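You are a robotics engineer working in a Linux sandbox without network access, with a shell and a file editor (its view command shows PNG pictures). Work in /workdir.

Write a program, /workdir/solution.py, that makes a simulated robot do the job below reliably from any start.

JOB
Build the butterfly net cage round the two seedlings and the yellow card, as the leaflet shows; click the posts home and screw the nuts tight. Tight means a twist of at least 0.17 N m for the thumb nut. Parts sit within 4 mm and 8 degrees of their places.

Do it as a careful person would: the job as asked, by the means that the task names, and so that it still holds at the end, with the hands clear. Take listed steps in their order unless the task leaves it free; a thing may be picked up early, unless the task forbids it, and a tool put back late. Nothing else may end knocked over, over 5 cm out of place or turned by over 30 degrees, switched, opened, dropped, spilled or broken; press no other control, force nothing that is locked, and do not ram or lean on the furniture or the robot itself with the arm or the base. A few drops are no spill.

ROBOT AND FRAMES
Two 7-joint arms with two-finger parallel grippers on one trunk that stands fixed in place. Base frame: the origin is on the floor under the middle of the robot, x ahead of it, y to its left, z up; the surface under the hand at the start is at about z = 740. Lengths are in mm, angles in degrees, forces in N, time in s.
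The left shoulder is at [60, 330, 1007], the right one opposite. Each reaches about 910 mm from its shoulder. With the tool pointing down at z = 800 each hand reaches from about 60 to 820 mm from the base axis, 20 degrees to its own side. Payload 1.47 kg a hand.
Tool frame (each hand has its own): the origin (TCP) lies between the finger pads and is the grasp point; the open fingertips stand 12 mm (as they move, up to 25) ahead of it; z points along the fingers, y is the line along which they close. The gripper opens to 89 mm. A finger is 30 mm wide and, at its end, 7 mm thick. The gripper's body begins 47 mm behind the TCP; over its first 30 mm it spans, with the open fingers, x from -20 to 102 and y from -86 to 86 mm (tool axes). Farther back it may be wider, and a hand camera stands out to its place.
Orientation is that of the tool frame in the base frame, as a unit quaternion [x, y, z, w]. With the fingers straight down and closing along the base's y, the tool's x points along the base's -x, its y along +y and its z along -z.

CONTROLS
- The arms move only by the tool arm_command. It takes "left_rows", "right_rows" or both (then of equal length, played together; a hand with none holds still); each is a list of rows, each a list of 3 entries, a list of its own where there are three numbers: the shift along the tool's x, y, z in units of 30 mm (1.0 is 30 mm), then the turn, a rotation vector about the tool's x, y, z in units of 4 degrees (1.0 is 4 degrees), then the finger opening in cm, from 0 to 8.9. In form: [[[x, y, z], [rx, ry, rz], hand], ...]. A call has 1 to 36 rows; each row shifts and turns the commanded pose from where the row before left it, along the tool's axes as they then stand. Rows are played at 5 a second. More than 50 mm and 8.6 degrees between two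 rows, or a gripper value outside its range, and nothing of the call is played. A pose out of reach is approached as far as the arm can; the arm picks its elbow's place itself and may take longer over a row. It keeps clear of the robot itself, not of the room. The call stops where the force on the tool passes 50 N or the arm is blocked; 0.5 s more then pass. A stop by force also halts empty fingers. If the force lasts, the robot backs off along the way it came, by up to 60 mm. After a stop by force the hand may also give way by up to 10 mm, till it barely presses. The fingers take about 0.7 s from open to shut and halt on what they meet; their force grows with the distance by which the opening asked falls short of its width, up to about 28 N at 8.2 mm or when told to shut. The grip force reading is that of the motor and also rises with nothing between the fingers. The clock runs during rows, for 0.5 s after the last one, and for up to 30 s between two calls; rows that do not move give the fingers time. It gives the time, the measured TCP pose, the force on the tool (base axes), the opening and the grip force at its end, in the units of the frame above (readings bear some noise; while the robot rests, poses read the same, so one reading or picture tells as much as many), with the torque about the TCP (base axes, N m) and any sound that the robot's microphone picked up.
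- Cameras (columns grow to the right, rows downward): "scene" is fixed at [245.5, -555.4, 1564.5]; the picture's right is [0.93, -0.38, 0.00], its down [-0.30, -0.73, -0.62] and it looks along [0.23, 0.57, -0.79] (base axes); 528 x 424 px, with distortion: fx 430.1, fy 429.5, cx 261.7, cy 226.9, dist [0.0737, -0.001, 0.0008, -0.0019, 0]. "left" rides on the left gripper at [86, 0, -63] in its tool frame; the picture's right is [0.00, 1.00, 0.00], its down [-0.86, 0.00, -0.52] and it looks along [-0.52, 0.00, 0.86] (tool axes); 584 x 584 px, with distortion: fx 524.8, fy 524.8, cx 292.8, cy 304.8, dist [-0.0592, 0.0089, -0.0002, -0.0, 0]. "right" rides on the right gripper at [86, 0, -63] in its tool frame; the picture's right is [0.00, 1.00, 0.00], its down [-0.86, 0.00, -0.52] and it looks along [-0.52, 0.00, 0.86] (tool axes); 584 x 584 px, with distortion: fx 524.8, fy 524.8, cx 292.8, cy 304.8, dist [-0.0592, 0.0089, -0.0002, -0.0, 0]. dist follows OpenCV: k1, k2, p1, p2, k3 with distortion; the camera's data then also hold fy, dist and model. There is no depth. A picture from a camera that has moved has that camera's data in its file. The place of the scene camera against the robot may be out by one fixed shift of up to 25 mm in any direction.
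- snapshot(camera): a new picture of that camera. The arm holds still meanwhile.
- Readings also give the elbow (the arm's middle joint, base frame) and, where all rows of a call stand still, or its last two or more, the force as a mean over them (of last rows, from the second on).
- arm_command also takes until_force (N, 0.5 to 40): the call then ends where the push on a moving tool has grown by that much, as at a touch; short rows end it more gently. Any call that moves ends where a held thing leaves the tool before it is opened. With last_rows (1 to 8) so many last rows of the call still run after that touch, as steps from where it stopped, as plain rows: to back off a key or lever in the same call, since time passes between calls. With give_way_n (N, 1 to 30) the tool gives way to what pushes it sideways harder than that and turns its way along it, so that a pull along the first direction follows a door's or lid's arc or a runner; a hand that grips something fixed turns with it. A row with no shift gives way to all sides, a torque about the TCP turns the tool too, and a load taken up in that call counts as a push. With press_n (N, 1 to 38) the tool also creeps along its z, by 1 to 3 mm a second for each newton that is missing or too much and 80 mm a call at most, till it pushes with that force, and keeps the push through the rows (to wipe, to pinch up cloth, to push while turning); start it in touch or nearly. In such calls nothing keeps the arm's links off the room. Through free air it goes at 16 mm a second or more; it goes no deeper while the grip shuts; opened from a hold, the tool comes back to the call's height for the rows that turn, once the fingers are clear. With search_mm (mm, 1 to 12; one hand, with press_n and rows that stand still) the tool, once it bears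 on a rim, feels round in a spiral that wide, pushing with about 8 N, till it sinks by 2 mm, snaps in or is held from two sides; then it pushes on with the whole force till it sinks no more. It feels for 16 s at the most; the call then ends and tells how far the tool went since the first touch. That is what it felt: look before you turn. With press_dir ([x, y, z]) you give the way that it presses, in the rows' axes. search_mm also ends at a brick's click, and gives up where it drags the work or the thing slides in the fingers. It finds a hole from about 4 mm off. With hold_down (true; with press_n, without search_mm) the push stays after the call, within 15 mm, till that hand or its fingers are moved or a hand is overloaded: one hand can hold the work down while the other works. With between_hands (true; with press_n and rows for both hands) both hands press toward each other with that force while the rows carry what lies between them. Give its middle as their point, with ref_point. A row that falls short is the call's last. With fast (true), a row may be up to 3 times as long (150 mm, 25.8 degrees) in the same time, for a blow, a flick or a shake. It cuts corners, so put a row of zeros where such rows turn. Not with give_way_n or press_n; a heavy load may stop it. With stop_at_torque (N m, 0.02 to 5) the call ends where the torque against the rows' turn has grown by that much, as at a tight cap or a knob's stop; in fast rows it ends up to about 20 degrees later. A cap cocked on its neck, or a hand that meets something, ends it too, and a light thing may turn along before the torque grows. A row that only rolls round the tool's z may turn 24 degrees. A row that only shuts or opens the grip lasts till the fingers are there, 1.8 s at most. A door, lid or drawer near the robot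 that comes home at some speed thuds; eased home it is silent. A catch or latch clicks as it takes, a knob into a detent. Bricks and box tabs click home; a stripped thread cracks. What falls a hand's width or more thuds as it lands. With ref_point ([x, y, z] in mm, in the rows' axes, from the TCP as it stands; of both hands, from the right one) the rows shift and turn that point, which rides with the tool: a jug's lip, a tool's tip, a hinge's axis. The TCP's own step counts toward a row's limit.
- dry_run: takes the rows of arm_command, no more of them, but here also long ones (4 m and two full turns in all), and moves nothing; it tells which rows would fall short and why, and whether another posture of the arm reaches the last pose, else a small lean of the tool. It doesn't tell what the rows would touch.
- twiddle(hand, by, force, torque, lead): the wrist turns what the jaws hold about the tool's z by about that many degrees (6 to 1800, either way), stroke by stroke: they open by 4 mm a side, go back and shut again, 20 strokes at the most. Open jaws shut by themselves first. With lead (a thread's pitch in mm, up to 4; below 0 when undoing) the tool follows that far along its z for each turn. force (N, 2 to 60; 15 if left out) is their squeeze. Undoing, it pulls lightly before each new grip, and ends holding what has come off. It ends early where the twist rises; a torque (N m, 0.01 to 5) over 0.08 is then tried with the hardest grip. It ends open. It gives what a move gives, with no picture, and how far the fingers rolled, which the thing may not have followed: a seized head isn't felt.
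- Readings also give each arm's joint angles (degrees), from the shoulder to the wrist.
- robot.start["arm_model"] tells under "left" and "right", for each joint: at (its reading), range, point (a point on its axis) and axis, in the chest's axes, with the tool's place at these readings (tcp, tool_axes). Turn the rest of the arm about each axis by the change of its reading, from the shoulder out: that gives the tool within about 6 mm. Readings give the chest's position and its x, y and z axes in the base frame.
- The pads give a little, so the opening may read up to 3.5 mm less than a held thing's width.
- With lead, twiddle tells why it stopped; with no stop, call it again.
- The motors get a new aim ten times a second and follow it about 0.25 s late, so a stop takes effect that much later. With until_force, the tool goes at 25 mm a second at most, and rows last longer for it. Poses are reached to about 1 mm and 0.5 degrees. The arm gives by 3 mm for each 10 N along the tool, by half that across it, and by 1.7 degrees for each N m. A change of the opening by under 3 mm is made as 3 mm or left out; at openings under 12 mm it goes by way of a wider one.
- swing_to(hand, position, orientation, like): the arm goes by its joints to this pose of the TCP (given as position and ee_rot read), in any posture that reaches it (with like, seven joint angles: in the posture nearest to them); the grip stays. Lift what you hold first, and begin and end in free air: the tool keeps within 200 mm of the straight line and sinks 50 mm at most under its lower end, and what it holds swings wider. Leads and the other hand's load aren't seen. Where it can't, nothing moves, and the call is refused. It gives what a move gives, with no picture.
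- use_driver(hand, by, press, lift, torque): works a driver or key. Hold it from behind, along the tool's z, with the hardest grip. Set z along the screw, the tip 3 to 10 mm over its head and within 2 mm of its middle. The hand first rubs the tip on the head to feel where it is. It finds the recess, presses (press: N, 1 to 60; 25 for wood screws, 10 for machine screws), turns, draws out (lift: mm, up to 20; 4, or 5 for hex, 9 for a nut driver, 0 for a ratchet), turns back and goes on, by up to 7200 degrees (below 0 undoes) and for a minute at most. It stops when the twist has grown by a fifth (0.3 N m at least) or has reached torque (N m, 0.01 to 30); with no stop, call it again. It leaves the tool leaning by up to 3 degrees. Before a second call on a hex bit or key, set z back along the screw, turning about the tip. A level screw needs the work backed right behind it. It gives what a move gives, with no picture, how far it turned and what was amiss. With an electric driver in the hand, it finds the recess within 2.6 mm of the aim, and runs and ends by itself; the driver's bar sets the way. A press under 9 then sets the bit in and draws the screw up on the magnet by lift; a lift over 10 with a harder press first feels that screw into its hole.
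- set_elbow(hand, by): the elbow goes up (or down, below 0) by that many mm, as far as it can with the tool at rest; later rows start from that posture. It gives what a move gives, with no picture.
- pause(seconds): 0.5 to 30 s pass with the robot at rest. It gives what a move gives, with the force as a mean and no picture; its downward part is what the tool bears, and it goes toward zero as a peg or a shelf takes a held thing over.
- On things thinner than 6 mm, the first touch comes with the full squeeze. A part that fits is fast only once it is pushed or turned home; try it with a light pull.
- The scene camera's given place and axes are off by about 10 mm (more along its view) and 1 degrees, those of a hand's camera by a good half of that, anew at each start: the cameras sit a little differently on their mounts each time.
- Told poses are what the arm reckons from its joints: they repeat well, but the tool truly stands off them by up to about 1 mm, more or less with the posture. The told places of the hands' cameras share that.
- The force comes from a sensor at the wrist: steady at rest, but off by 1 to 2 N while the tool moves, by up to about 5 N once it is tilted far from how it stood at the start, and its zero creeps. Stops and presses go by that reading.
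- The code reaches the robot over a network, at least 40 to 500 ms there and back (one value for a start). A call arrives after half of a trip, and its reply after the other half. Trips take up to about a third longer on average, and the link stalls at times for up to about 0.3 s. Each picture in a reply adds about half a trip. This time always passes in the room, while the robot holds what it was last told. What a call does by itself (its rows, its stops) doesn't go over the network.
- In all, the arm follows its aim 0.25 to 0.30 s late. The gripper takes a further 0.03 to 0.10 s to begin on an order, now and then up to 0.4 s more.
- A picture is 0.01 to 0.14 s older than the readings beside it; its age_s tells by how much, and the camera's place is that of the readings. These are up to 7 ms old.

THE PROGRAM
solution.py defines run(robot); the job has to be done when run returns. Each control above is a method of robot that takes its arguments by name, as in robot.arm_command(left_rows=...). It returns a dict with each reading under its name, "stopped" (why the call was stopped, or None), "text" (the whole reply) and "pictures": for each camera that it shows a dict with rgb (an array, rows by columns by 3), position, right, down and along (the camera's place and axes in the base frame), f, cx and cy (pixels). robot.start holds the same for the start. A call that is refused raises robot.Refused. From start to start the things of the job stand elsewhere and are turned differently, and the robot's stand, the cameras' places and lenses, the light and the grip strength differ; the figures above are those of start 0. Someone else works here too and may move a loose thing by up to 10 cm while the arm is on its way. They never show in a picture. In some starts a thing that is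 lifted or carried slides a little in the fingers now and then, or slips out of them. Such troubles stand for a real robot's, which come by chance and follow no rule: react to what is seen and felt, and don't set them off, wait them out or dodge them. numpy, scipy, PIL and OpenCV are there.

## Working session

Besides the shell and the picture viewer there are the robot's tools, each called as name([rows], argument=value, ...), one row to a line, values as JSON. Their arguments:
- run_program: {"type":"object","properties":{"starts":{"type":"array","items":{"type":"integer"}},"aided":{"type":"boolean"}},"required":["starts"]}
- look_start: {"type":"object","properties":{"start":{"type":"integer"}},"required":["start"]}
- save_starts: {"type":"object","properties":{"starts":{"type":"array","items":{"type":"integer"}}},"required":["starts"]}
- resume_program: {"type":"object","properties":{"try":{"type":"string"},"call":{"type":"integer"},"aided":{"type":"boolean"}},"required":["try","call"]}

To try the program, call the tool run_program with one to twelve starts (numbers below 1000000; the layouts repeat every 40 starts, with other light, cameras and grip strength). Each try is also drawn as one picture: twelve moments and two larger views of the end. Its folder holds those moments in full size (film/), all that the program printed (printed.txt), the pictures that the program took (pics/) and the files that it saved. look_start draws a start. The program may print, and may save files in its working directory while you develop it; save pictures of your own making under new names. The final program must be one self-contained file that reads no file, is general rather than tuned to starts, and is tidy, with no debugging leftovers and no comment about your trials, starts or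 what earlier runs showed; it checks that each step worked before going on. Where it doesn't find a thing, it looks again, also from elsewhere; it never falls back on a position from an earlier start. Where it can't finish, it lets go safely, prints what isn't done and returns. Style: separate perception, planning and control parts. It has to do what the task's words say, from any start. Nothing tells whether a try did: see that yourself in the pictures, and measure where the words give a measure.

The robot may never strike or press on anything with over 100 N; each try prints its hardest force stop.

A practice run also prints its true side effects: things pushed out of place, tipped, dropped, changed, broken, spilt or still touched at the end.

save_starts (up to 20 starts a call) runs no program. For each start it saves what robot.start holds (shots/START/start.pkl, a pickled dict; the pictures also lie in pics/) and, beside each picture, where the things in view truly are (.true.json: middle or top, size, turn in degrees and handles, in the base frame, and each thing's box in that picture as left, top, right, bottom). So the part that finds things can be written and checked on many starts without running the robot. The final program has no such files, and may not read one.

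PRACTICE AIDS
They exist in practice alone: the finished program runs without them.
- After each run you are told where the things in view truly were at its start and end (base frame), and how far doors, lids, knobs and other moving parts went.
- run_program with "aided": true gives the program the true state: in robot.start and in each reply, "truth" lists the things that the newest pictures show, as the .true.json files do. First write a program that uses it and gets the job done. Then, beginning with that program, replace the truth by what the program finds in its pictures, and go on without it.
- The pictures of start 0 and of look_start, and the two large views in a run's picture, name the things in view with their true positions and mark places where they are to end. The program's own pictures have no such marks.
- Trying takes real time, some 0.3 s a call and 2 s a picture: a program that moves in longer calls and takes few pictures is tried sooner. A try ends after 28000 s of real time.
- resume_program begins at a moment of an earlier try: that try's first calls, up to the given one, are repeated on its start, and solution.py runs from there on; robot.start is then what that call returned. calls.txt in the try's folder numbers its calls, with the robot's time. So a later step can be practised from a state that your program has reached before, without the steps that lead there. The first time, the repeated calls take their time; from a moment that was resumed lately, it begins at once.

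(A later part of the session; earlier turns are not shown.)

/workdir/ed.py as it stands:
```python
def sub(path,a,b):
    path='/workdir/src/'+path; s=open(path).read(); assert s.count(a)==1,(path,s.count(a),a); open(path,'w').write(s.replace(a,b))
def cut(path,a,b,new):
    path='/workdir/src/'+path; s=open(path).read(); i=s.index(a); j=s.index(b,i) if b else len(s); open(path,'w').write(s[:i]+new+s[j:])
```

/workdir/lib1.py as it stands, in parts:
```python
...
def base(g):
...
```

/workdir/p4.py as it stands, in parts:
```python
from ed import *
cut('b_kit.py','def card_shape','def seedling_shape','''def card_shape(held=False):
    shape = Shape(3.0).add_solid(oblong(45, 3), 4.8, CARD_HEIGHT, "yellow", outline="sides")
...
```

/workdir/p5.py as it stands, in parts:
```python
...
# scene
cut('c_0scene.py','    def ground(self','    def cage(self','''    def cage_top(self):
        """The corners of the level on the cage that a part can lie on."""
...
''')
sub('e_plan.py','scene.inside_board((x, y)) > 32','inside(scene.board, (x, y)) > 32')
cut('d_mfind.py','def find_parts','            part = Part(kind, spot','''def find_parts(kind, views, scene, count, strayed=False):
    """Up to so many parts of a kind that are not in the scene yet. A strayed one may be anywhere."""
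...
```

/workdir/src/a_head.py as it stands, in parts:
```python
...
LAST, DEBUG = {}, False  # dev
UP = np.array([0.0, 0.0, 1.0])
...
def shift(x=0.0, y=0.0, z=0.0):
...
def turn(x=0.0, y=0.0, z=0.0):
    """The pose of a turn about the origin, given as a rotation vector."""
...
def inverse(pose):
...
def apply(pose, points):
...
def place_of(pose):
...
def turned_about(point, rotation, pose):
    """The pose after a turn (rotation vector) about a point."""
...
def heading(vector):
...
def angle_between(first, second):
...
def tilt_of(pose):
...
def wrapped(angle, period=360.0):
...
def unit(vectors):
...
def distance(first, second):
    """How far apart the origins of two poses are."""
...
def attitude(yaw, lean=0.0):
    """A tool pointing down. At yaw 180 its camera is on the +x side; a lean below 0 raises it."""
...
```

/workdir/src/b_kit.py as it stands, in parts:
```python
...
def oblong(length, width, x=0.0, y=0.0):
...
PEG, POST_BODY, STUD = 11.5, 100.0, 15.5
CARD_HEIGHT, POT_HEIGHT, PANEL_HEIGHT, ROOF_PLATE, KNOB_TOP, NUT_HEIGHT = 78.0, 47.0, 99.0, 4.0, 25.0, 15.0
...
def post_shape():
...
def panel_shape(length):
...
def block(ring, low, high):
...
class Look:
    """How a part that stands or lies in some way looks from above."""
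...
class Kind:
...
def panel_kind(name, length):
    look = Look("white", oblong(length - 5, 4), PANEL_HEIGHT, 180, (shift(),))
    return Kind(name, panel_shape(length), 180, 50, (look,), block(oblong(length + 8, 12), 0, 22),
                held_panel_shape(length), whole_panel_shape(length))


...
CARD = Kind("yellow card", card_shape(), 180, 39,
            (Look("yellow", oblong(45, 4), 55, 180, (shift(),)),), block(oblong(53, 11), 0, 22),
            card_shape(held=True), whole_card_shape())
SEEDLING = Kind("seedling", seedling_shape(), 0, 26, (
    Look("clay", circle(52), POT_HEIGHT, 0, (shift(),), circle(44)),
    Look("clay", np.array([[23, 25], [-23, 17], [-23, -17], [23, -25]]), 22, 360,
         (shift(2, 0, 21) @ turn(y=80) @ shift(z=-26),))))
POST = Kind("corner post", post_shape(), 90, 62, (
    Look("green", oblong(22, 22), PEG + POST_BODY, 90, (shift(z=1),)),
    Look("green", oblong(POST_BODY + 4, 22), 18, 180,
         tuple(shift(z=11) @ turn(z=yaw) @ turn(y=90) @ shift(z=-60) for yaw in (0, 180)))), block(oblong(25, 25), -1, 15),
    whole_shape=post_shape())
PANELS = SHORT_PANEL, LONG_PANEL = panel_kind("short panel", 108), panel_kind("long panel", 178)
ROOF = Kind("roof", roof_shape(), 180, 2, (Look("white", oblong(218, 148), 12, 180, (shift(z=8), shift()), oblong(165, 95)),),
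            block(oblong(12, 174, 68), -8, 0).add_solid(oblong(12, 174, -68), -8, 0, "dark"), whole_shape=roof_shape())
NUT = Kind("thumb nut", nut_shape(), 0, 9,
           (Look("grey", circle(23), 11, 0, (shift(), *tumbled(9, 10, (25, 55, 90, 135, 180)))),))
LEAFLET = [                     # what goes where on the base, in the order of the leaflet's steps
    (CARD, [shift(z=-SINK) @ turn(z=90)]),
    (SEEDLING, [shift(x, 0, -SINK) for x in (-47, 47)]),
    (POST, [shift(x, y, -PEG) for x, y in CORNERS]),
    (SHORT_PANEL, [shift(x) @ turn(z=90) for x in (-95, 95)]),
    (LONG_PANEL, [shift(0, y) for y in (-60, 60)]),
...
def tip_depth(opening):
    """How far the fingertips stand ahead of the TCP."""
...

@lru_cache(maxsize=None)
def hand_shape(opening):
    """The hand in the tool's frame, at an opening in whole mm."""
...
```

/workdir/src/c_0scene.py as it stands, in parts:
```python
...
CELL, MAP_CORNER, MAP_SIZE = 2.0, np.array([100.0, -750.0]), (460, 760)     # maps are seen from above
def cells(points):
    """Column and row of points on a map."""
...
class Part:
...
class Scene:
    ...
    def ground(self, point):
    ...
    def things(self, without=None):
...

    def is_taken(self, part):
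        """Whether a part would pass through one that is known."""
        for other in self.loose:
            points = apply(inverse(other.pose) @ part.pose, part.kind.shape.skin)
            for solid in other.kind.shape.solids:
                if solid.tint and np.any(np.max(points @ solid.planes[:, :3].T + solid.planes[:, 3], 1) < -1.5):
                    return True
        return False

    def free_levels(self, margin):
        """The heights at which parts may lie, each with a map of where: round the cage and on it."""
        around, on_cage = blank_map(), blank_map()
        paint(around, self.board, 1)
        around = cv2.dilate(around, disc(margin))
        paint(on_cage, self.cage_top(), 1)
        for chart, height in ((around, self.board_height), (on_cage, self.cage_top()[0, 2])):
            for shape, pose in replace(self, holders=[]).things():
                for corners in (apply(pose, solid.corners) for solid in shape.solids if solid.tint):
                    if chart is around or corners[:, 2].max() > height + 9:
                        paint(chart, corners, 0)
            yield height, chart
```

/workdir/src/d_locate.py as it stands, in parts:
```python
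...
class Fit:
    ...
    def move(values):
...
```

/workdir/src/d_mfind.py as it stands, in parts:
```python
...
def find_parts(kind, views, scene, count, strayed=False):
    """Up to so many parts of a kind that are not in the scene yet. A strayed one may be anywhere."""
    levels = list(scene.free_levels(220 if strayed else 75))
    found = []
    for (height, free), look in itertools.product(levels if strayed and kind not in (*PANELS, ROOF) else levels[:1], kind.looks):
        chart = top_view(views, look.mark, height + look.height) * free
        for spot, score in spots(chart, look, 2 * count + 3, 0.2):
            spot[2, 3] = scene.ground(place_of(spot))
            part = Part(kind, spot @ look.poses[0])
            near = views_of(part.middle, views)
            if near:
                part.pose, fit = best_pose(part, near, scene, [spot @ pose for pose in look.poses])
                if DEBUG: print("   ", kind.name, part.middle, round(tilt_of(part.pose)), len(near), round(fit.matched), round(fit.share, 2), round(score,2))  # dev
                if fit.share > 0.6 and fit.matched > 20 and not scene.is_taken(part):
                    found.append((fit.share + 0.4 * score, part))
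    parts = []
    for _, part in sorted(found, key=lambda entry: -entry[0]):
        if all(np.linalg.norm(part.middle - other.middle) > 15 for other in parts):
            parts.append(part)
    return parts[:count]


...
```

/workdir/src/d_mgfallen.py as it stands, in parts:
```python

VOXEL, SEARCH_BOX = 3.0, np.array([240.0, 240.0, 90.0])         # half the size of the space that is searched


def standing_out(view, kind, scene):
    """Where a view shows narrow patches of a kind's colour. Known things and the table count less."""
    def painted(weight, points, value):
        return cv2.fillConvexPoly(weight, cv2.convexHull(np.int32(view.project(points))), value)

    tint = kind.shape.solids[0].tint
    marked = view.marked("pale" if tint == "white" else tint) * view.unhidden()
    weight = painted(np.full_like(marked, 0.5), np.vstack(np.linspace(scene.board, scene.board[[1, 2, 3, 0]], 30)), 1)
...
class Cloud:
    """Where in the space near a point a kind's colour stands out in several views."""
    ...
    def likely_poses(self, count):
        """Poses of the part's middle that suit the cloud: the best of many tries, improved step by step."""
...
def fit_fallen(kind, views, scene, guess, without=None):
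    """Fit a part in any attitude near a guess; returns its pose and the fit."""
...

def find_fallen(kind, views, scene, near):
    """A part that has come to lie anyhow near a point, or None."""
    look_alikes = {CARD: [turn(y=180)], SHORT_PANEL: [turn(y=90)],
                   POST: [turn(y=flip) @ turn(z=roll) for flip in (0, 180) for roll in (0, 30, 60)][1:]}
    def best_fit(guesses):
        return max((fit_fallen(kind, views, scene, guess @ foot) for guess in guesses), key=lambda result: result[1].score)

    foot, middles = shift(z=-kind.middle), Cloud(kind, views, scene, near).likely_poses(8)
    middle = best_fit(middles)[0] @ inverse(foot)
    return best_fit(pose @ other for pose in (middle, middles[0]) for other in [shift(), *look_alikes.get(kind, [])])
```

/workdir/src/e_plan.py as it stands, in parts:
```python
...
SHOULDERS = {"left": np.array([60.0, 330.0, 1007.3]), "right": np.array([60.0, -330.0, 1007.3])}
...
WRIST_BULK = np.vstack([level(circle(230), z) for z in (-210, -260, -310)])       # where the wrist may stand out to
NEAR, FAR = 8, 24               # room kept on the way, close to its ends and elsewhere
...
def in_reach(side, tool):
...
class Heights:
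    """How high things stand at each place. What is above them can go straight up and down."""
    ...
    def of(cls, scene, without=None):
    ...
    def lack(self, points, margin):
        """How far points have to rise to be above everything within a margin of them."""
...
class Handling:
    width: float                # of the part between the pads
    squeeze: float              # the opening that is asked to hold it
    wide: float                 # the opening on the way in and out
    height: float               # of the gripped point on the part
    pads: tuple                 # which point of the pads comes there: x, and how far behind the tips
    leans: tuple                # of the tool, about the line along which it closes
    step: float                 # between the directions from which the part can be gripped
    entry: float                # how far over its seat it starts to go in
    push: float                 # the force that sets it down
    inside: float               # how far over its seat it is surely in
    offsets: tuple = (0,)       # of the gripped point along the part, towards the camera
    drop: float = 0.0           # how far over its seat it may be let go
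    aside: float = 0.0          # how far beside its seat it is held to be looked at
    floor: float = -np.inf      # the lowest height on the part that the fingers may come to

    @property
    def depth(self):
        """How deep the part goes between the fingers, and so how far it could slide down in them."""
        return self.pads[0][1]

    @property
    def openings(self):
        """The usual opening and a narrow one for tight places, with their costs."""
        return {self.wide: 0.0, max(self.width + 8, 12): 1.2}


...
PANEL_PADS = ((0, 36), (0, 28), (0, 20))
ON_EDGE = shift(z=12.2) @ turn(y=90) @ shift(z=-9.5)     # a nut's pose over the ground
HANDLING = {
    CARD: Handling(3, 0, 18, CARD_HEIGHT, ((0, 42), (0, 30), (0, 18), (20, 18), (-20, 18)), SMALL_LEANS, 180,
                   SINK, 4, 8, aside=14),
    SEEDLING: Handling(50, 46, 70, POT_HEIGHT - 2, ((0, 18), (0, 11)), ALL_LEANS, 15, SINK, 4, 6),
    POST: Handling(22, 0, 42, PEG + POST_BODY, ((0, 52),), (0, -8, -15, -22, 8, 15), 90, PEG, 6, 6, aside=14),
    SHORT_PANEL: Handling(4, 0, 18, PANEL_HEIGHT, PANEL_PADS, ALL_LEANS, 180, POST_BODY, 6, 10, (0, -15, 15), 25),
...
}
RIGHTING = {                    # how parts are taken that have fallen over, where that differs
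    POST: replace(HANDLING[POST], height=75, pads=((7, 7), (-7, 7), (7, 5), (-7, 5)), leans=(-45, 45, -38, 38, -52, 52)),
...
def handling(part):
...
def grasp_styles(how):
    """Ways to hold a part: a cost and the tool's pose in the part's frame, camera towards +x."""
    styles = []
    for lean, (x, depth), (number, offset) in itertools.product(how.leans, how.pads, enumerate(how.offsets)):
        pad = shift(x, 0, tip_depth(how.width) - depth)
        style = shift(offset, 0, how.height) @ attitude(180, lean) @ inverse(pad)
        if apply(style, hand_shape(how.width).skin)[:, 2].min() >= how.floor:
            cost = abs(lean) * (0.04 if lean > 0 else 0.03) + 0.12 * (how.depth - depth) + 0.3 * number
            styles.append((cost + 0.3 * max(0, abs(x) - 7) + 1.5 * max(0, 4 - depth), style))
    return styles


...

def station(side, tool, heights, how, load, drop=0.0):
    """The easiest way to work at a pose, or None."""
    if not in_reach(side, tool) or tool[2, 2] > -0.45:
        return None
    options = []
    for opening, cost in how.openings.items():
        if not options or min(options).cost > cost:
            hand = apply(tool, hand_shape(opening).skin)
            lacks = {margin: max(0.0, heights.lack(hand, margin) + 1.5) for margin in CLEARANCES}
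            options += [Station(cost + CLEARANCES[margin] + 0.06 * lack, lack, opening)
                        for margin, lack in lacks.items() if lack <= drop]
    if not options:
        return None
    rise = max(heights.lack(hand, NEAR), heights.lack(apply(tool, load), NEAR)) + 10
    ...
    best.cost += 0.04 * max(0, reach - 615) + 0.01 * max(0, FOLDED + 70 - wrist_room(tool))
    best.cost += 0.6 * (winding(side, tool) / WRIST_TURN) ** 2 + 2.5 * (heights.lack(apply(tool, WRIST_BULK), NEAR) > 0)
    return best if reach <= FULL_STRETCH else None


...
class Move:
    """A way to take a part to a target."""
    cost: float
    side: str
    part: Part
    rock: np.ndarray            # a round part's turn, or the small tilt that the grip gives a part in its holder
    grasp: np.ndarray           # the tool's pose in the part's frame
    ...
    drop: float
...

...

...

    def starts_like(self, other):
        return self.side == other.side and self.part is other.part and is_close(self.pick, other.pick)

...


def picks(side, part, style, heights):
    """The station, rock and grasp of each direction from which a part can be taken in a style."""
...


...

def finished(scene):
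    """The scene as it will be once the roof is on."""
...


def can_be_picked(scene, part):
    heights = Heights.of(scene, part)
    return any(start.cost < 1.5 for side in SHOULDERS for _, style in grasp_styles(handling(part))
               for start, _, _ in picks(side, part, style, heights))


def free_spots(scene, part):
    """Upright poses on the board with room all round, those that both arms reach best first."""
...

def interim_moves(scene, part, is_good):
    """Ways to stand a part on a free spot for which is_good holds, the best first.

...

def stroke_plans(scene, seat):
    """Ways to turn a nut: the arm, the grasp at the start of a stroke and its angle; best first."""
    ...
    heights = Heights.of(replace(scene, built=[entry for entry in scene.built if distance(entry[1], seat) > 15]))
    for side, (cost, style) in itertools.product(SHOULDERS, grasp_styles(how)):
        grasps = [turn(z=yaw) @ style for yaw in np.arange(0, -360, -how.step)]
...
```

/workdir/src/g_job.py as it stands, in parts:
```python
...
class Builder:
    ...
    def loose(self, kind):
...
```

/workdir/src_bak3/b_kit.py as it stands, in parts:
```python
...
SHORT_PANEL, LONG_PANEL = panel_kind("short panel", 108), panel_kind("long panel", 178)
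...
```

```bash
cd /workdir && python3 - <<'E'
from ed import *
# ---- scene
cut('c_0scene.py','    def is_taken','    def free_levels','''    def depths(self, points):
        """How deep points lie in known parts."""
        depths = np.full(len(points), -np.inf)
        for shape, pose in replace(self, holders=[]).things()[1:]:
            local = apply(inverse(pose), points)
            for planes in (solid.planes for solid in shape.solids if solid.tint):
                depths = np.maximum(depths, -np.max(local @ planes[:, :3].T + planes[:, 3], 1))
        return depths

''')
sub('d_mfind.py','''and fit.matched > 20 and not scene.is_taken(part):''','''and fit.matched > 20 and scene.depths(apply(part.pose, kind.shape.skin)).max() < 1.5:''')
cut('d_mgfallen.py','def find_fallen',None,'''def find_fallen(kind, views, scene, near):
    """A part that has come to lie anyhow near a point, or None."""
    def best_fit(middles):
        results = [fit_fallen(kind, views, scene, middle @ shift(z=-kind.middle)) for middle in middles]
        return max(((pose @ shift(z=kind.middle), fit) for pose, fit in results), key=lambda result: result[1].score)

    def is_new(middle):
        return np.mean(scene.depths(apply(middle, cloud.coloured)) > 0) < 0.3

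    cloud = Cloud(kind, views, scene, near)
    guesses = list(filter(is_new, cloud.likely_poses(12)))
    if not guesses:
        return None
    middle, fit = best_fit(pose @ other for pose in (best_fit(guesses)[0], guesses[0]) for other in LOOK_ALIKES[kind])
    LAST.update(fallen=fit)  # dev
    if kind in PANELS and tilt_of(middle) > 90:
        middle = middle @ turn(y=180)
    return Part(kind, middle @ shift(z=-kind.middle)) if fit.share > 0.62 and fit.matched > 70 and is_new(middle) else None
''')
sub('d_mgfallen.py','''that is searched

''','''that is searched
LOOK_ALIKES = {                                                 # turns that hardly change where a part's colour is
    CARD: [shift(), turn(y=180)],
    POST: [turn(y=flip) @ turn(z=roll) for flip in (0, 180) for roll in (0, 30, 60)],
    SHORT_PANEL: [shift(), turn(y=90)],
    LONG_PANEL: [shift()],
    ROOF: [shift(), turn(y=180)],
}

''')
sub('b_kit.py','''    return Kind(name, panel_shape(length), 180, 50,''','''    return Kind(name, panel_shape(length), 180, PANEL_HEIGHT / 2,''')
cut('b_kit.py','POST = Kind(','PANELS = ','''POST = Kind("corner post", post_shape(), 90, 62, (Look("green", oblong(22, 22), PEG + POST_BODY, 90, (shift(z=1),)),),
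            block(oblong(25, 25), -1, 15), whole_shape=post_shape())
''')
# ---- planning
sub('e_plan.py','''fingers may come to
''','''fingers may come to
    across: float = 0.0         # the turn about the part's axis of the line along which the fingers close
    scoop: float = 0.0          # how much steeper than a lying sheet the tool comes, with one finger under its edge
''')
sub('e_plan.py','''        return {self.wide: 0.0, max(self.width + 8, 12): 1.2}''','''        return {self.wide: 0.0} if self.scoop else {self.wide: 0.0, max(self.width + 8, 12): 1.2}''')
cut('e_plan.py','RIGHTING = {','@lru_cache','''

def sheet_grips(kind, length):
    """Ways to take a fallen sheet by its faces: at its top or at a side, straight or scooping."""
    top = replace(HANDLING[kind], pads=((0, 26), (0, 18), (0, 13)), leans=(0, -20, 20, -40, 40),
                  offsets=(0, length / 4, -length / 4, length / 2 - 8, 8 - length / 2))
    sides = [replace(top, height=top.height - below, offsets=(end * length / 2,), leans=(-60 * end, -45 * end))
             for end in (1, -1) for below in (12, 30)]
    return [replace(how, scoop=scoop, wide=wide) for how in (top, *sides) for scoop, wide in SCOOPS.items()]


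SCOOPS = {0: 18, 15: 20, 30: 28, 45: 36}        # with the openings that they need
RIGHTING = {                    # how parts are taken that have fallen
    CARD: sheet_grips(CARD, 45) + [replace(HANDLING[CARD], width=45, squeeze=43.5, wide=60, height=height, pads=((0, 1.3),),
                                           leans=(-90, 90), aside=0, across=90) for height in (39, 22, 56)],
    SEEDLING: [HANDLING[SEEDLING]],
    POST: [HANDLING[POST], replace(HANDLING[POST], height=75, pads=((7, 7), (-7, 7), (7, 5), (-7, 5)),
                                   leans=(-45, 45, -38, 38, -52, 52))],
    SHORT_PANEL: sheet_grips(SHORT_PANEL, 108),
    LONG_PANEL: sheet_grips(LONG_PANEL, 178),
    ROOF: [HANDLING[ROOF]],
    NUT: [replace(HANDLING[NUT], pads=(*HANDLING[NUT].pads, (0, 2), (0, 0.5)))],
}


def is_upright(part):
    return tilt_of(part.pose) < 8


def handlings(part):
    return [HANDLING[part.kind]] if is_upright(part) else RIGHTING[part.kind]


''')
sub('e_plan.py','''        style = shift(offset, 0, how.height) @ attitude(180, lean) @ inverse(pad)''','''        style = turn(z=how.across) @ shift(offset, 0, how.height) @ attitude(180, lean) @ inverse(pad)''')
sub('e_plan.py','''def station(side''','''def is_askew(tool):
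    """Whether the fingers close along a sloping line, and so have to come to a part lengthwise, not from above."""
    return abs(tool[2, 1]) > 0.14


def station(side''')
sub('e_plan.py','''            lacks = {margin''','''            if is_askew(tool):
                hand = np.vstack([hand - back * tool[:3, 2] for back in (0, 15, 30, 50)])
            lacks = {margin''')
cut('e_plan.py','''    rock: np.ndarray  ''','''    def starts_like''','''    how: Handling
    start: np.ndarray           # the tool's pose in the part's frame as the fingers close,
    grasp: np.ndarray           # and once the part is lifted
    target: np.ndarray          # the part's pose on the base
    drop: float
    opening: float              # of the fingers on the way in and out

    @property
    def pick(self):
        return self.part.pose @ self.start

''')
cut('e_plan.py','def picks(','def finished','''def rocks(part):
    """Turns and small tilts that a grip may give a part, or that leave it the same, with their costs."""
    if part.kind in PANELS and not is_upright(part):
        return [(0, turned_about(part.kind.middle * UP, (0, by, 0), shift())) for by in (0, 180)]
    return [(0.4 * abs(by), turn(x=by)) for by in ((0, 3, -3) if part.kind is LONG_PANEL else (0,))]


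def scooping(tool, how):
    """The step from a grip in line with a sheet to a steeper one that has the lower finger just under its edge."""
    way, edge = np.sign(tool[2, 1] * how.scoop), -15 * UP + tip_depth(how.width) * UP
    return turned_about(edge, (way * how.scoop, 0, 0), shift(y=way * (how.wide / 2 - 5)))


def picks(side, part, how, style, heights):
    """The station, start and grasp of each direction from which a part can be taken in a style."""
    load = apply(inverse(style), part.kind.shape.skin)
    all_round = part.kind.period or abs(wrapped(tilt_of(part.pose), 180)) < 8
    for yaw, (cost, rock) in itertools.product(np.arange(0, 360, how.step if all_round else 180), rocks(part)):
        start = rock @ turn(z=yaw) @ style
        start = start @ scooping(part.pose @ start, how)
        if first := station(side, part.pose @ start, heights, how, load):
            first.cost += cost + 0.03 * how.scoop
            yield first, start, turn(z=yaw) @ style if part.kind.period else style


def moves(scene, parts, target, drop):
    """All ways to take one of some parts to a target on the base, the best first."""
    found = []
    for part in parts:
        kind, heights = part.kind, Heights.of(scene, part)
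        for how in handlings(part):
            stations = {}
            targets = [turned_about(place_of(target), target[:3, 2] * yaw if how.across else yaw * UP, target)
                       for yaw in np.arange(0, 360, kind.period or how.step)]
            for side, (number, (cost, style)) in itertools.product(SHOULDERS, enumerate(grasp_styles(how))):
                for (first, start, grasp), turned in itertools.product(picks(side, part, how, style, heights), targets):
                    key = side, number, round(heading((turned @ grasp)[:3, 1])) % 360
                    if key not in stations:
                        load = apply(inverse(grasp), kind.shape.skin)
                        stations[key] = station(side, scene.base @ turned @ grasp, heights, replace(how, scoop=0), load, drop)
                    if last := stations[key]:
                        outward = unit(place_of(target)[:2]) @ (turned @ grasp)[:2, 0]
                        found.append(Move(cost + first.cost + last.cost - 0.3 * outward, side, part, how, start, grasp,
                                          turned, last.lack, min(first.opening, last.opening)))
    return sorted(found, key=lambda move: move.cost)


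''')
sub('e_plan.py','''    return any(start.cost < 1.5 for side in SHOULDERS for _, style in grasp_styles(handling(part))
               for start, _, _ in picks(side, part, style, heights))''','''    return any(first.cost < 1.5 for side in SHOULDERS for how in handlings(part) for _, style in grasp_styles(how)
               for first, _, _ in picks(side, part, how, style, heights))''')
E
cat > t50.py <<'E'
from kv import *
import multiprocessing as mp, os
cv2.setNumThreads(1)
def job(a):
    d,g=a
    K=[k for k in load(d[5:]) if k['tag']=='drop'][g:g+4]
    if not K: return None
    k=K[0]; p=find_fallen(k['kind'],[q['view'] for q in K],k['scene'],place_of(k['held']))
    return (d[5:],g,p.pose) if p else None
jobs=[(d,g) for d in sorted(glob.glob('runs/'+sys.argv[1]+'*')) for g in (0,4)]
with mp.Pool(2) as p: R=[r for r in p.map(job,jobs,1) if r]
old=pickle.load(open('fallen.pkl','rb')) if os.path.exists('fallen.pkl') else []
pickle.dump([o for o in old if not any(o[:2]==r[:2] for r in R)]+R,open('fallen.pkl','wb')); print(len(R))
E
OMP_NUM_THREADS=1 python3 t50.py 04[78]
```

```text
32
```

```bash
cd /workdir && python3 - <<'E'
from ed import *
cut('e_plan.py','def sheet_grips','RIGHTING = {','''def sheet_grips(kind, length):
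    """Ways to take a fallen sheet by its faces: at its top or at a side, in line with it or scooping."""
    top = replace(HANDLING[kind], leans=(0, -20, 20, -40, 40), offsets=(0, length / 4, -length / 4))
    sides = [replace(top, height=top.height - below, offsets=(end * length / 2,), leans=(-60 * end, -45 * end))
             for end in (1, -1) for below in (4, 16, 32)]
    return [replace(how, pads=((0, depth),), scoop=scoop, wide=max(18, round(7 + (depth * np.sin(angle) + 6) / np.cos(angle))))
            for how in (top, *sides) for depth in (26, 18, 13) for scoop, angle in zip(SCOOPS, np.radians(SCOOPS))]


SCOOPS = (0, 15, 30, 45)
''')
sub('e_plan.py','''-15 * UP + tip_depth(how.width) * UP''','''(tip_depth(how.width) - how.depth) * UP''')
sub('e_plan.py','''            first.cost += cost + 0.03 * how.scoop''','''            first.cost += cost + 0.03 * how.scoop + 0.1 * max(0, HANDLING[part.kind].depth - how.depth) * (part.kind in SHEETS)''')
sub('b_kit.py','''ROOF = Kind(''','''SHEETS = (CARD, *PANELS)
ROOF = Kind(''')
sub('e_plan.py','''            targets = [turned_about(place_of(target), target[:3, 2] * yaw if how.across else yaw * UP, target)
''','''            targets = [target @ turn(z=yaw) if kind.period else turned_about(place_of(target), yaw * UP, target)
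''')
sub('e_plan.py','''key = side, number, round(heading((turned @ grasp)[:3, 1])) % 360''','''key = side, np.int32(np.round(100 * turned @ grasp)).tobytes()''')
sub('e_plan.py','''for side, (number, (cost, style)) in itertools.product(SHOULDERS, enumerate(grasp_styles(how))):''','''for side, (cost, style) in itertools.product(SHOULDERS, grasp_styles(how)):''')
cut('e_plan.py','def interim_moves','def stroke_plans','''def overhangs(scene):
    """Poses of the card flat on the base, with its top beyond an edge."""
    return [scene.base @ turn(z=yaw) @ shift(half + 27, along, 1.5) @ turn(y=90) @ turn(z=90) @ shift(z=-CARD_HEIGHT)
            for yaw, half, spread in ((0, 115, 30), (90, 80, 60), (180, 115, 30), (270, 80, 60)) for along in (0, spread, -spread)]


def interim_moves(scene, part, is_good):
    """Ways to put a part in a place for which is_good holds, the best first.

    A sheet goes into an empty holder, anything else on a free spot. Where that cannot be done in
    one go, the card is laid where it can be scooped up, and a nut is stood on its edge.
    """
    kind, spots = part.kind, []
    if kind in SHEETS:
        spots = [pose for shape, pose in scene.holders
                 if shape is kind.holder and all(distance(pose, other.pose) > 8 or other is part for other in scene.loose)]
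        rounds = [[(spot, spot) for spot in spots], [(spot, spot) for spot in overhangs(scene) if kind is CARD]]
    else:
        for spot in free_spots(scene, part):
            if len(spots) < 12 and all(distance(spot, other) > 45 for other in spots):
                spots.append(spot)
        postures = (shift(), ON_EDGE, ON_EDGE @ turn(z=180)) if kind is NUT else (shift(),)
        rounds = [[(spot, spot @ posture) for spot in spots] for posture in postures]
    for places in rounds:
        lists = (moves(scene, [part], inverse(scene.base) @ target, 11 if kind is NUT else 1)
                 for spot, target in places if is_good(Part(kind, spot)))
        yield from sorted(itertools.chain(*itertools.islice(filter(None, lists), 3)), key=lambda move: move.cost)


''')
E
cat > t51.py <<'E'
from kv import *
import time
def desc(m): return '%s c%.1f h%.0f d%.0f sc%d w%d pitch%.0f lean@target%.0f drop%.0f'%(m.side,m.cost,m.how.height,m.how.depth,m.how.scoop,m.how.width,angle_between(m.pick[:3,2],-UP),angle_between((m.target@m.grasp)[:3,2],-UP),m.drop)
for run,g,pose in sorted(pickle.load(open('fallen.pkl','rb')),key=lambda e:e[:2]):
    if len(sys.argv)>1 and not any(a in run for a in sys.argv[1:]): continue
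    k=[k for k in load(run) if k['tag']=='drop'][g]; sc=k['scene']; kind=k['kind']; p=Part(kind,pose); sc.loose.append(p); t=time.time()
    seats=[s for kk,ss in LEAFLET if kk is kind for s in sorted(ss,key=lambda s:-(sc.base@s)[0,3]) if not any(b[0] is kind and distance(b[1],s)<1 for b in sc.built)]
    plan=lambda q:[m for m in moves(sc,[q],seats[0],HANDLING[kind].drop) if kind in SHEETS or m.how is HANDLING[kind]]
    M=plan(p); t1=time.time()-t
    if M: out='direct %d: '%len(M)+desc(M[0])
    else:
        m=next(interim_moves(sc,p,plan),None); out='interim '+desc(m) if m else 'NONE'
    print(run[-3:],kind.name,p.middle.round(),np.round(pose[2,:3],2),out,'%.1f %.1fs'%(t1,time.time()-t))
E
python3 t51.py
```

```text
200 long panel [ 569. -229.  774.] [0.01 1.   0.01] NONE 1.6 5.3s
202 long panel [ 556. -335.  773.] [ 0.03 -1.    0.02] direct 27: right c4.5 h99 d13 sc45 w4 pitch44 lean@target0 drop0 1.2 1.2s
204 long panel [769. -27. 790.] [0.51 0.86 0.  ] NONE 0.5 2.8s
206 short panel [ 504. -186.  770.] [-0.28  0.96  0.06] direct 8: left c6.9 h83 d18 sc45 w4 pitch60 lean@target45 drop0 1.5 1.5s
207 short panel [515.  24. 817.] [-0. -0.  1.] direct 124: left c2.0 h99 d36 sc0 w4 pitch0 lean@target0 drop0 0.6 0.6s
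208 short panel [ 451. -115.  797.] [0.   0.33 0.94] direct 76: left c5.8 h99 d26 sc30 w4 pitch21 lean@target20 drop2 2.1 2.1s
209 short panel [ 563. -201.  775.] [ 0.   -0.91  0.42] NONE 0.9 4.0s
211 short panel [ 652. -163.  799.] [-0.  0.  1.] direct 78: right c1.2 h99 d36 sc0 w4 pitch8 lean@target8 drop15 0.3 0.3s
212 short panel [595.  84. 818.] [-0.9   0.43  0.  ] direct 12: left c3.9 h99 d26 sc30 w4 pitch61 lean@target20 drop7 0.9 0.9s
214 long panel [ 601. -188.  811.] [ 0.   -0.56  0.83] direct 16: right c5.0 h99 d26 sc45 w4 pitch11 lean@target0 drop0 1.3 1.3s
215 long panel [ 537. -293.  743.] [-0.57 -0.82  0.07] NONE 1.0 8.1s
218 short panel [515.  35. 817.] [0. 0. 1.] direct 119: left c2.0 h99 d36 sc0 w4 pitch0 lean@target0 drop0 0.5 0.5s
219 yellow card [ 641. -245.  757.] [-0.26 -0.96 -0.02] NONE 0.8 13.3s
219 corner post [490.  17. 761.] [-1.    0.01 -0.01] interim left c1.6 h75 d7 sc0 w22 pitch53 lean@target38 drop0 0.1 0.6s
220 yellow card [659.  61. 769.] [-0.   -1.   -0.02] interim left c11.1 h56 d1 sc0 w45 pitch1 lean@target0 drop0 0.1 2.1s
220 corner post [514. -42. 810.] [-0.  0.  1.] direct 52: right c0.2 h112 d52 sc0 w22 pitch8 lean@target8 drop0 0.1 0.1s
221 yellow card [446. 125. 769.] [ 0.01  1.   -0.03] interim right c11.0 h39 d1 sc0 w45 pitch2 lean@target0 drop0 0.8 6.2s
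221 corner post [453.  -1. 829.] [ 0. -0.  1.] direct 48: left c-0.1 h112 d52 sc0 w22 pitch0 lean@target0 drop0 0.1 0.1s
222 yellow card [530. -74. 769.] [ 0.01  1.   -0.  ] interim right c10.6 h39 d1 sc0 w45 pitch1 lean@target0 drop0 0.4 8.4s
222 corner post [ 420. -248.  760.] [-1.    0.01 -0.  ] NONE 0.0 0.8s
223 yellow card [ 644. -153.  762.] [-0.01  0.95  0.32] NONE 1.0 13.6s
223 corner post [ 707. -115.  828.] [-0.  0.  1.] direct 34: right c0.3 h112 d52 sc0 w22 pitch15 lean@target15 drop0 0.0 0.0s
224 yellow card [545. -92. 788.] [ 0.   -0.01  1.  ] direct 11: right c8.2 h78 d42 sc0 w3 pitch0 lean@target0 drop0 0.2 0.2s
224 corner post [518. 223. 772.] [ 0.1  -0.98 -0.15] NONE 0.0 1.0s
226 yellow card [ 441. -263.  789.] [-0.02  0.01  1.  ] direct 30: right c6.5 h78 d42 sc0 w3 pitch1 lean@target0 drop0 0.2 0.2s
226 corner post [405. 110. 828.] [ 0. -0.  1.] direct 44: right c-0.1 h112 d52 sc0 w22 pitch0 lean@target0 drop0 0.1 0.1s
228 yellow card [474. -55. 764.] [-0.2  -0.95  0.23] NONE 0.9 16.9s
228 corner post [ 344. -187.  811.] [ 0. -0.  1.] direct 9: left c0.4 h112 d52 sc0 w22 pitch0 lean@target0 drop0 0.1 0.1s
230 yellow card [ 471. -113.  762.] [0.21 0.96 0.18] NONE 0.9 17.3s
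230 corner post [ 272. -252.  761.] [ 1. -0. -0.] NONE 0.0 0.9s
233 yellow card [ 548. -173.  788.] [-0.    0.25  0.97] NONE 1.9 24.3s
233 corner post [452. -22. 760.] [-1.   -0.01 -0.  ] interim left c3.3 h75 d7 sc0 w22 pitch52 lean@target38 drop0 0.1 0.6s
```

```bash
cd /workdir && python3 - <<'E'
from ed import *
cut('e_plan.py','def sheet_grips','def is_upright','''def sheet_grips(kind, length):
    """Ways to take a fallen sheet by its faces: at its top or at a side, in line with it or scooping."""
    top = replace(HANDLING[kind], leans=(0, -20, 20, -40, 40), offsets=(0, length / 4, -length / 4))
    sides = [replace(top, height=top.height - below, offsets=(end * length / 2,), leans=(-45 * end, -60 * end, -75 * end))
             for end in (1, -1) for below in (4, 16, 28, 40)]
    return [replace(how, pads=((0, depth),), scoop=scoop, wide=max(18, round(7 + (depth * np.sin(angle) + 6) / np.cos(angle))))
            for how in (top, *sides) for depth in (26, 18, 13) for scoop, angle in zip(SCOOPS, np.radians(SCOOPS))]


def pinches(how, heights, depth, slants):
    """Ways to take a lying part from above with the fingertips, or with their corners where the tool slants."""
    return [replace(how, height=height, leans=(slant - 90, slant + 90), pads=((11 * np.sign(slant), depth),))
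            for height in heights for slant in slants]


SCOOPS = (0, 15, 30, 45)
RIGHTING = {                    # how parts are taken that have fallen
    CARD: sheet_grips(CARD, 45) + pinches(replace(HANDLING[CARD], width=45, squeeze=43.5, wide=60, aside=0, across=90),
                                          (39, 25, 53, 12, 66), 1.3, (0, 20, -20, 40, -40)),
    SEEDLING: [HANDLING[SEEDLING]],
    POST: [HANDLING[POST], *(replace(HANDLING[POST], height=height, pads=((7, 7), (-7, 7), (7, 5), (-7, 5)),
                                     leans=(-45, 45, -38, 38, -52, 52, -60, 60)) for height in (75, 95, 55)),
           *pinches(HANDLING[POST], (62, 85, 40), 6, (0, 25, -25))],
    SHORT_PANEL: sheet_grips(SHORT_PANEL, 108),
    LONG_PANEL: sheet_grips(LONG_PANEL, 178),
    ROOF: [HANDLING[ROOF]],
    NUT: [replace(HANDLING[NUT], pads=(*HANDLING[NUT].pads, (0, 2), (0, 0.5)))],
}


''')
sub('e_plan.py','''    if not in_reach(side, tool) or tool[2, 2] > -0.45:
        return None
''','''    if tool[2, 2] > -0.25 or not in_reach(side, tool):
        return None
    wrist_is_near = heights.lack(apply(tool, WRIST_BULK), NEAR) > 0
    if wrist_is_near and tool[2, 2] > -0.45:
        return None
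''')
sub('e_plan.py','''2.5 * (heights.lack(apply(tool, WRIST_BULK), NEAR) > 0)''','''2.5 * wrist_is_near''')
E
python3 - <<'E'
from kv import *
for how in RIGHTING[CARD][-25:][:5]+RIGHTING[POST][-3:]:
    for c,s in grasp_styles(how):
        P=apply(s,hand_shape(how.width).skin); ax=1 if how.across else 0
        side=np.sign(-s[ax,2]); print(how.leans,how.pads,round(c,1),'lowest beyond midplane',round((-side*P[:,ax]).max(),1), s[:3,2])
E
```

```text
(-90, 90) ((np.int64(0), 1.3),) 6.8 lowest beyond midplane 1.3 [ 0.  1. -0.]
(-90, 90) ((np.int64(0), 1.3),) 7.7 lowest beyond midplane 1.3 [-0. -1. -0.]
(-70, 110) ((np.int64(11), 1.3),) 7.4 lowest beyond midplane 1.9 [ 0.    0.94 -0.34]
(-70, 110) ((np.int64(11), 1.3),) 9.7 lowest beyond midplane 1.9 [-0.   -0.94  0.34]
(-110, 70) ((np.int64(-11), 1.3),) 8.6 lowest beyond midplane 1.9 [0.   0.94 0.34]
(-110, 70) ((np.int64(-11), 1.3),) 8.0 lowest beyond midplane 1.9 [-0.   -0.94 -0.34]
(-50, 130) ((np.int64(11), 1.3),) 6.8 lowest beyond midplane 6.0 [ 0.    0.77 -0.64]
(-50, 130) ((np.int64(11), 1.3),) 10.5 lowest beyond midplane 6.0 [-0.   -0.77  0.64]
(-130, 50) ((np.int64(-11), 1.3),) 9.2 lowest beyond midplane 2.3 [0.   0.77 0.64]
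(-130, 50) ((np.int64(-11), 1.3),) 7.3 lowest beyond midplane 2.3 [-0.   -0.77 -0.64]
(-90, 90) ((np.int64(0), 6),) 2.7 lowest beyond midplane 6.0 [ 1. -0. -0.]
(-90, 90) ((np.int64(0), 6),) 3.6 lowest beyond midplane 6.0 [-1.  0. -0.]
(-65, 115) ((np.int64(11), 6),) 3.2 lowest beyond midplane 6.3 [ 0.91 -0.   -0.42]
(-65, 115) ((np.int64(11), 6),) 5.8 lowest beyond midplane 6.3 [-0.91  0.    0.42]
(-115, 65) ((np.int64(-11), 6),) 4.6 lowest beyond midplane 6.3 [ 0.91 -0.    0.42]
(-115, 65) ((np.int64(-11), 6),) 3.8 lowest beyond midplane 6.3 [-0.91  0.   -0.42]
```

```bash
cd /workdir && python3 - <<'E'
from ed import *
sub('e_plan.py','pads=((11 * np.sign(slant), depth),))','pads=((13 * int(np.sign(slant)), depth),))')
cut('e_plan.py','def interim_moves','def stroke_plans','''def interim_places(scene, part, is_good):
    """Lists of poses in which a part would be easier to take, the best list first.

    A sheet goes into an empty holder, anything else on a free spot. Where that cannot be done in
    one go, the card is laid where it can be scooped up, and a post or a nut is laid in the open.
    """
    def good(poses):
        return (pose for pose in poses if is_good(Part(part.kind, pose)))

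    if part.kind in SHEETS:
        yield good(pose for shape, pose in scene.holders if shape is part.kind.holder
                   and all(other is part or distance(pose, other.pose) > 8 for other in scene.loose))
        yield good(overhangs(scene) if part.kind is CARD else [])
        return
    spots, heights = [], Heights.of(scene, part)
    for spot in free_spots(scene, part):
        if len(spots) < 12 and all(distance(spot, other) > 45 for other in spots):
            spots.append(spot)
    yield good(spots)
    for posture in HALFWAY.get(part.kind, []):
        yield (spot @ posture for spot in good(spots)
               if heights.lack(apply(spot @ posture, part.kind.shape.skin), NEAR) < 1)


def interim_moves(scene, part, is_good):
    """Ways to put a part in a place for which is_good holds, or halfway there; the best first."""
    for places in interim_places(scene, part, is_good):
        lists = (moves(scene, [part], inverse(scene.base) @ place, 11 if part.kind is NUT else 1) for place in places)
        yield from sorted(itertools.chain(*itertools.islice(filter(None, lists), 3)), key=lambda move: move.cost)


''')
sub('e_plan.py','''ON_EDGE = shift(z=12.2) @ turn(y=90) @ shift(z=-9.5)     # a nut's pose over the ground
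''','')
sub('e_plan.py','''def is_upright(part):''','''HALFWAY = {                     # poses over the ground from which they can be stood up
    POST: [shift(z=11) @ turn(x=by) @ shift(z=-62) for by in (90, -90)],
    NUT: [shift(z=12.2) @ turn(y=90) @ shift(z=-9.5) @ turn(z=by) for by in (0, 180)],
}


def is_upright(part):''')
sub('e_plan.py','''}


HALFWAY''','''}
HALFWAY''')
sub('d_mgfallen.py','''        return np.mean(scene.depths(apply(middle, cloud.coloured)) > 0) < 0.3''','''        points = apply(middle, cloud.coloured)
        return np.mean((scene.depths(points) > 0) | (points[:, 2] < [scene.ground(point) - 2 for point in points])) < 0.25''')
E
OMP_NUM_THREADS=1 python3 t50.py 047_start215; python3 t51.py 200 204 209 215 219 222 223 224 228 230 233
```

```text
0
200 long panel [ 569. -229.  774.] [0.01 1.   0.01] NONE 2.4 7.1s
204 long panel [769. -27. 790.] [0.51 0.86 0.  ] NONE 1.2 4.4s
209 short panel [ 563. -201.  775.] [ 0.   -0.91  0.42] NONE 1.9 7.3s
215 long panel [ 537. -293.  743.] [-0.57 -0.82  0.07] interim right c6.6 h59 d13 sc45 w4 pitch75 lean@target45 drop0 2.0 11.9s
219 yellow card [ 641. -245.  757.] [-0.26 -0.96 -0.02] NONE 1.7 24.7s
219 corner post [490.  17. 761.] [-1.    0.01 -0.01] interim left c1.6 h55 d7 sc0 w22 pitch53 lean@target38 drop0 0.4 1.5s
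222 yellow card [530. -74. 769.] [ 0.01  1.   -0.  ] interim right c10.6 h39 d1 sc0 w45 pitch1 lean@target0 drop0 0.9 14.9s
222 corner post [ 420. -248.  760.] [-1.    0.01 -0.  ] interim right c5.7 h55 d7 sc0 w22 pitch45 lean@target45 drop0 0.2 1.1s
223 yellow card [ 644. -153.  762.] [-0.01  0.95  0.32] direct 3: right c11.9 h66 d1 sc0 w45 pitch21 lean@target50 drop0 1.7 1.7s
223 corner post [ 707. -115.  828.] [-0.  0.  1.] direct 34: right c0.3 h112 d52 sc0 w22 pitch15 lean@target15 drop0 0.1 0.1s
224 yellow card [545. -92. 788.] [ 0.   -0.01  1.  ] direct 11: right c8.2 h78 d42 sc0 w3 pitch0 lean@target0 drop0 0.2 0.2s
224 corner post [518. 223. 772.] [ 0.1  -0.98 -0.15] interim left c4.0 h85 d6 sc0 w22 pitch34 lean@target65 drop0 0.1 0.9s
228 yellow card [474. -55. 764.] [-0.2  -0.95  0.23] direct 3: right c14.5 h53 d1 sc0 w45 pitch28 lean@target50 drop0 2.0 2.0s
228 corner post [ 344. -187.  811.] [ 0. -0.  1.] direct 9: left c0.4 h112 d52 sc0 w22 pitch0 lean@target0 drop0 0.1 0.1s
230 yellow card [ 471. -113.  762.] [0.21 0.96 0.18] NONE 1.8 32.2s
230 corner post [ 272. -252.  761.] [ 1. -0. -0.] interim left c5.8 h62 d6 sc0 w22 pitch0 lean@target0 drop0 0.1 2.0s
233 yellow card [ 548. -173.  788.] [-0.    0.25  0.97] NONE 2.6 33.4s
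233 corner post [452. -22. 760.] [-1.   -0.01 -0.  ] interim left c3.3 h75 d7 sc0 w22 pitch52 lean@target38 drop0 0.3 1.4s
```

```bash
cd /workdir && python3 - <<'E'
from ed import *
sub('e_plan.py','''        for how in handlings(part):
            stations''','''        for how in (how for how in handlings(part) if not how.across or tilt_of(target) > 45):
            stations''')
E
cat > t52.py <<'E'
from kv import *
for run,g,pose in sorted(pickle.load(open('fallen.pkl','rb')),key=lambda e:e[:2]):
    if not any(a in run for a in sys.argv[1:]) or g: continue
    k=[k for k in load(run) if k['tag']=='drop'][g]; sc=k['scene']; kind=k['kind']; p=Part(kind,pose); sc.loose.append(p); H=Heights.of(sc,p); R=[]
    for how in handlings(p):
        for c,style in grasp_styles(how):
            for yaw,(_,rock) in itertools.product((0,180),rocks(p)):
                st=rock@turn(z=yaw)@style; t=pose@st@scooping(pose@st,how)
                if t[2,2]>-.25: continue
                hand=apply(t,hand_shape(how.wide).skin)
                if is_askew(t): hand=np.vstack([hand-b*t[:3,2] for b in (0,15,30,50)])
                cr=np.clip(np.rint(cells(hand)).astype(int),0,np.array(MAP_SIZE)-1); l=H.charts[0][cr[:,1],cr[:,0]]-hand[:,2]
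                R.append((l.max()+1.5,[s for s in SHOULDERS if in_reach(s,t)],how.height,how.depth,how.scoop,how.width,np.round(t[:3,2],2),hand[l.argmax()].round(),H.lack(apply(t,WRIST_BULK),NEAR)>0))
    print(run,kind.name,p.middle.round(),len(R))
    for r in sorted(R,key=lambda r:r[0])[:7]: print('   %.1f'%r[0],*r[1:])
E
python3 t52.py 200 204 209 219 230 233 223 228
```

```text
047_start200 long panel [ 569. -229.  774.] 1260
   5.5 ['left'] 71.0 18 45 4 [ 0.3  -0.64 -0.71] [ 526. -301.  768.] True
   6.4 ['left'] 71.0 13 45 4 [ 0.3  -0.64 -0.71] [ 527. -302.  767.] True
   6.4 ['left'] 71.0 26 45 4 [ 0.3  -0.64 -0.71] [ 527. -302.  767.] True
   6.4 [] 71.0 13 45 4 [ 0.13 -0.7  -0.7 ] [ 525. -311.  767.] True
   6.6 [] 71.0 26 45 4 [ 0.13 -0.7  -0.7 ] [ 525. -312.  766.] True
   7.6 [] 71.0 18 45 4 [ 0.13 -0.7  -0.7 ] [ 525. -313.  765.] True
   9.6 ['left'] 71.0 18 45 4 [ 0.46 -0.54 -0.71] [ 526. -309.  763.] True
047_start204 long panel [769. -27. 790.] 1152
   46.3 ['left'] 99.0 13 45 4 [ 0.03 -0.54 -0.84] [720.  64. 822.] False
   46.3 ['left'] 99.0 13 45 4 [ 0.03 -0.54 -0.84] [720.  64. 822.] False
   47.9 ['left'] 99.0 18 45 4 [ 0.03 -0.54 -0.84] [717.  66. 820.] False
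   47.9 ['left'] 99.0 18 45 4 [ 0.03 -0.54 -0.84] [717.  66. 820.] False
   51.5 ['left'] 99.0 26 45 4 [ 0.03 -0.54 -0.84] [731.  76. 832.] True
   51.5 ['left'] 99.0 26 45 4 [ 0.03 -0.54 -0.84] [731.  76. 832.] True
   52.1 ['left'] 99.0 13 30 4 [ 0.23 -0.66 -0.71] [706.  75. 815.] False
047_start209 short panel [ 563. -201.  775.] 1170
   14.7 [] 59.0 13 45 4 [ 0.13 -0.68 -0.72] [ 568. -252.  758.] False
   14.9 [] 59.0 13 45 4 [ 0.13  0.68 -0.72] [ 568. -149.  758.] False
   15.3 ['left', 'right'] 71.0 13 45 4 [ 0.46 -0.68 -0.56] [ 563. -251.  757.] False
   16.1 ['right'] 59.0 13 45 4 [ 0.62  0.61 -0.49] [ 566. -148.  757.] False
   16.3 [] 59.0 13 45 4 [ 0.47  0.68 -0.57] [ 563. -159.  756.] False
   16.3 ['right'] 59.0 13 45 4 [ 0.47  0.68 -0.57] [ 563. -159.  756.] False
   16.7 [] 71.0 13 45 4 [ 0.46 -0.68 -0.56] [ 423. -218.  750.] False
048_start219 yellow card [ 641. -245.  757.] 626
   56.9 ['right'] 12 1.3 0.0 45 [-0.24 -0.36 -0.9 ] [ 615. -259.  794.] False
   66.3 ['right'] 12 1.3 0.0 45 [-0.24 -0.36 -0.9 ] [ 665. -163.  784.] False
   73.0 ['right'] 12 1.3 0.0 45 [-0.19 -0.66 -0.73] [ 616. -257.  778.] False
   73.1 ['right'] 12 1.3 0.0 45 [-0.21  0.63 -0.75] [ 616. -259.  778.] False
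   73.1 ['right'] 12 1.3 0.0 45 [-0.21  0.63 -0.75] [ 616. -259.  778.] False
   73.5 [] 78.0 13 45 3 [-0.18 -0.72 -0.67] [ 670. -152.  777.] False
   79.7 [] 78.0 13 30 3 [-0.12 -0.88 -0.47] [ 669. -151.  771.] True
048_start223 yellow card [ 644. -153.  762.] 824
   -12.0 ['right'] 39 1.3 0.0 45 [ 0.04 -0.36 -0.93] [ 607. -156.  763.] False
   -3.6 ['left', 'right'] 39 1.3 0.0 45 [ 0.04 -0.36 -0.93] [ 617. -200.  854.] False
   -3.1 ['right'] 53 1.3 0.0 45 [ 0.01 -0.02 -1.  ] [ 672. -134.  772.] False
   -2.7 ['right'] 66 1.3 0.0 45 [ 0.01 -0.02 -1.  ] [ 604. -131.  772.] False
   -2.6 ['right'] 66 1.3 0.0 45 [ 0.04 -0.36 -0.93] [ 604. -131.  772.] False
   -2.6 ['left', 'right'] 66 1.3 0.0 45 [ 0.04 -0.36 -0.93] [ 604. -131.  772.] False
   -0.4 ['right'] 53 1.3 0.0 45 [ 0.04 -0.36 -0.93] [ 672. -135.  769.] False
048_start228 yellow card [474. -55. 764.] 812
   -8.5 ['left', 'right'] 66 1.3 0.0 45 [-0.22  0.03 -0.97] [468. -17. 777.] True
   -5.4 ['left', 'right'] 53 1.3 0.0 45 [-0.41 -0.24 -0.88] [460. -27. 774.] True
   -5.4 ['left'] 53 1.3 0.0 45 [-0.41 -0.24 -0.88] [460. -27. 774.] True
   1.1 ['left'] 39 1.3 0.0 45 [-0.41 -0.24 -0.88] [522. -99. 848.] True
   1.1 ['left', 'right'] 39 1.3 0.0 45 [-0.41 -0.24 -0.88] [522. -99. 848.] True
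   4.3 ['left', 'right'] 66 1.3 0.0 45 [-0.41 -0.24 -0.88] [652.  22. 996.] True
   4.3 ['left'] 66 1.3 0.0 45 [-0.41 -0.24 -0.88] [652.  22. 996.] True
048_start230 yellow card [ 471. -113.  762.] 752
   5.7 ['left', 'right'] 74.0 13 45 3 [-0.07 -0.48 -0.88] [ 525. -106.  746.] False
   5.7 [] 74.0 13 45 3 [-0.07 -0.48 -0.88] [ 525. -106.  746.] False
   6.0 ['left', 'right'] 74.0 13 45 3 [ 0.11 -0.47 -0.87] [ 500. -106.  746.] False
   6.0 [] 74.0 13 45 3 [ 0.11 -0.47 -0.87] [ 500. -106.  746.] False
   6.9 ['left', 'right'] 74.0 13 45 3 [ 0.29 -0.42 -0.86] [ 501. -109.  745.] False
   7.9 ['left', 'right'] 62.0 13 45 3 [-0.07 -0.48 -0.88] [ 516. -113.  744.] False
   7.9 [] 62.0 13 45 3 [-0.07 -0.48 -0.88] [ 516. -113.  744.] False
048_start233 yellow card [ 548. -173.  788.] 942
   32.1 ['left', 'right'] 78.0 13 30 3 [ 0.57 -0.31 -0.76] [ 566. -154.  818.] False
   32.1 [] 78.0 13 30 3 [ 0.57 -0.31 -0.76] [ 566. -154.  818.] False
   32.7 ['left', 'right'] 78.0 13 30 3 [ 0.4  -0.1  -0.91] [ 566. -155.  817.] False
   32.7 ['right'] 78.0 13 30 3 [ 0.4  -0.1  -0.91] [ 566. -155.  817.] False
   33.0 ['left', 'right'] 78.0 13 45 3 [ 0.71 -0.1  -0.7 ] [ 515. -172.  817.] False
   33.1 ['right'] 74.0 13 15 3 [-0.29  0.62 -0.73] [ 517. -160.  817.] False
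   33.3 ['right'] 78.0 13 45 3 [ 0.44  0.27 -0.86] [ 566. -163.  817.] False
```

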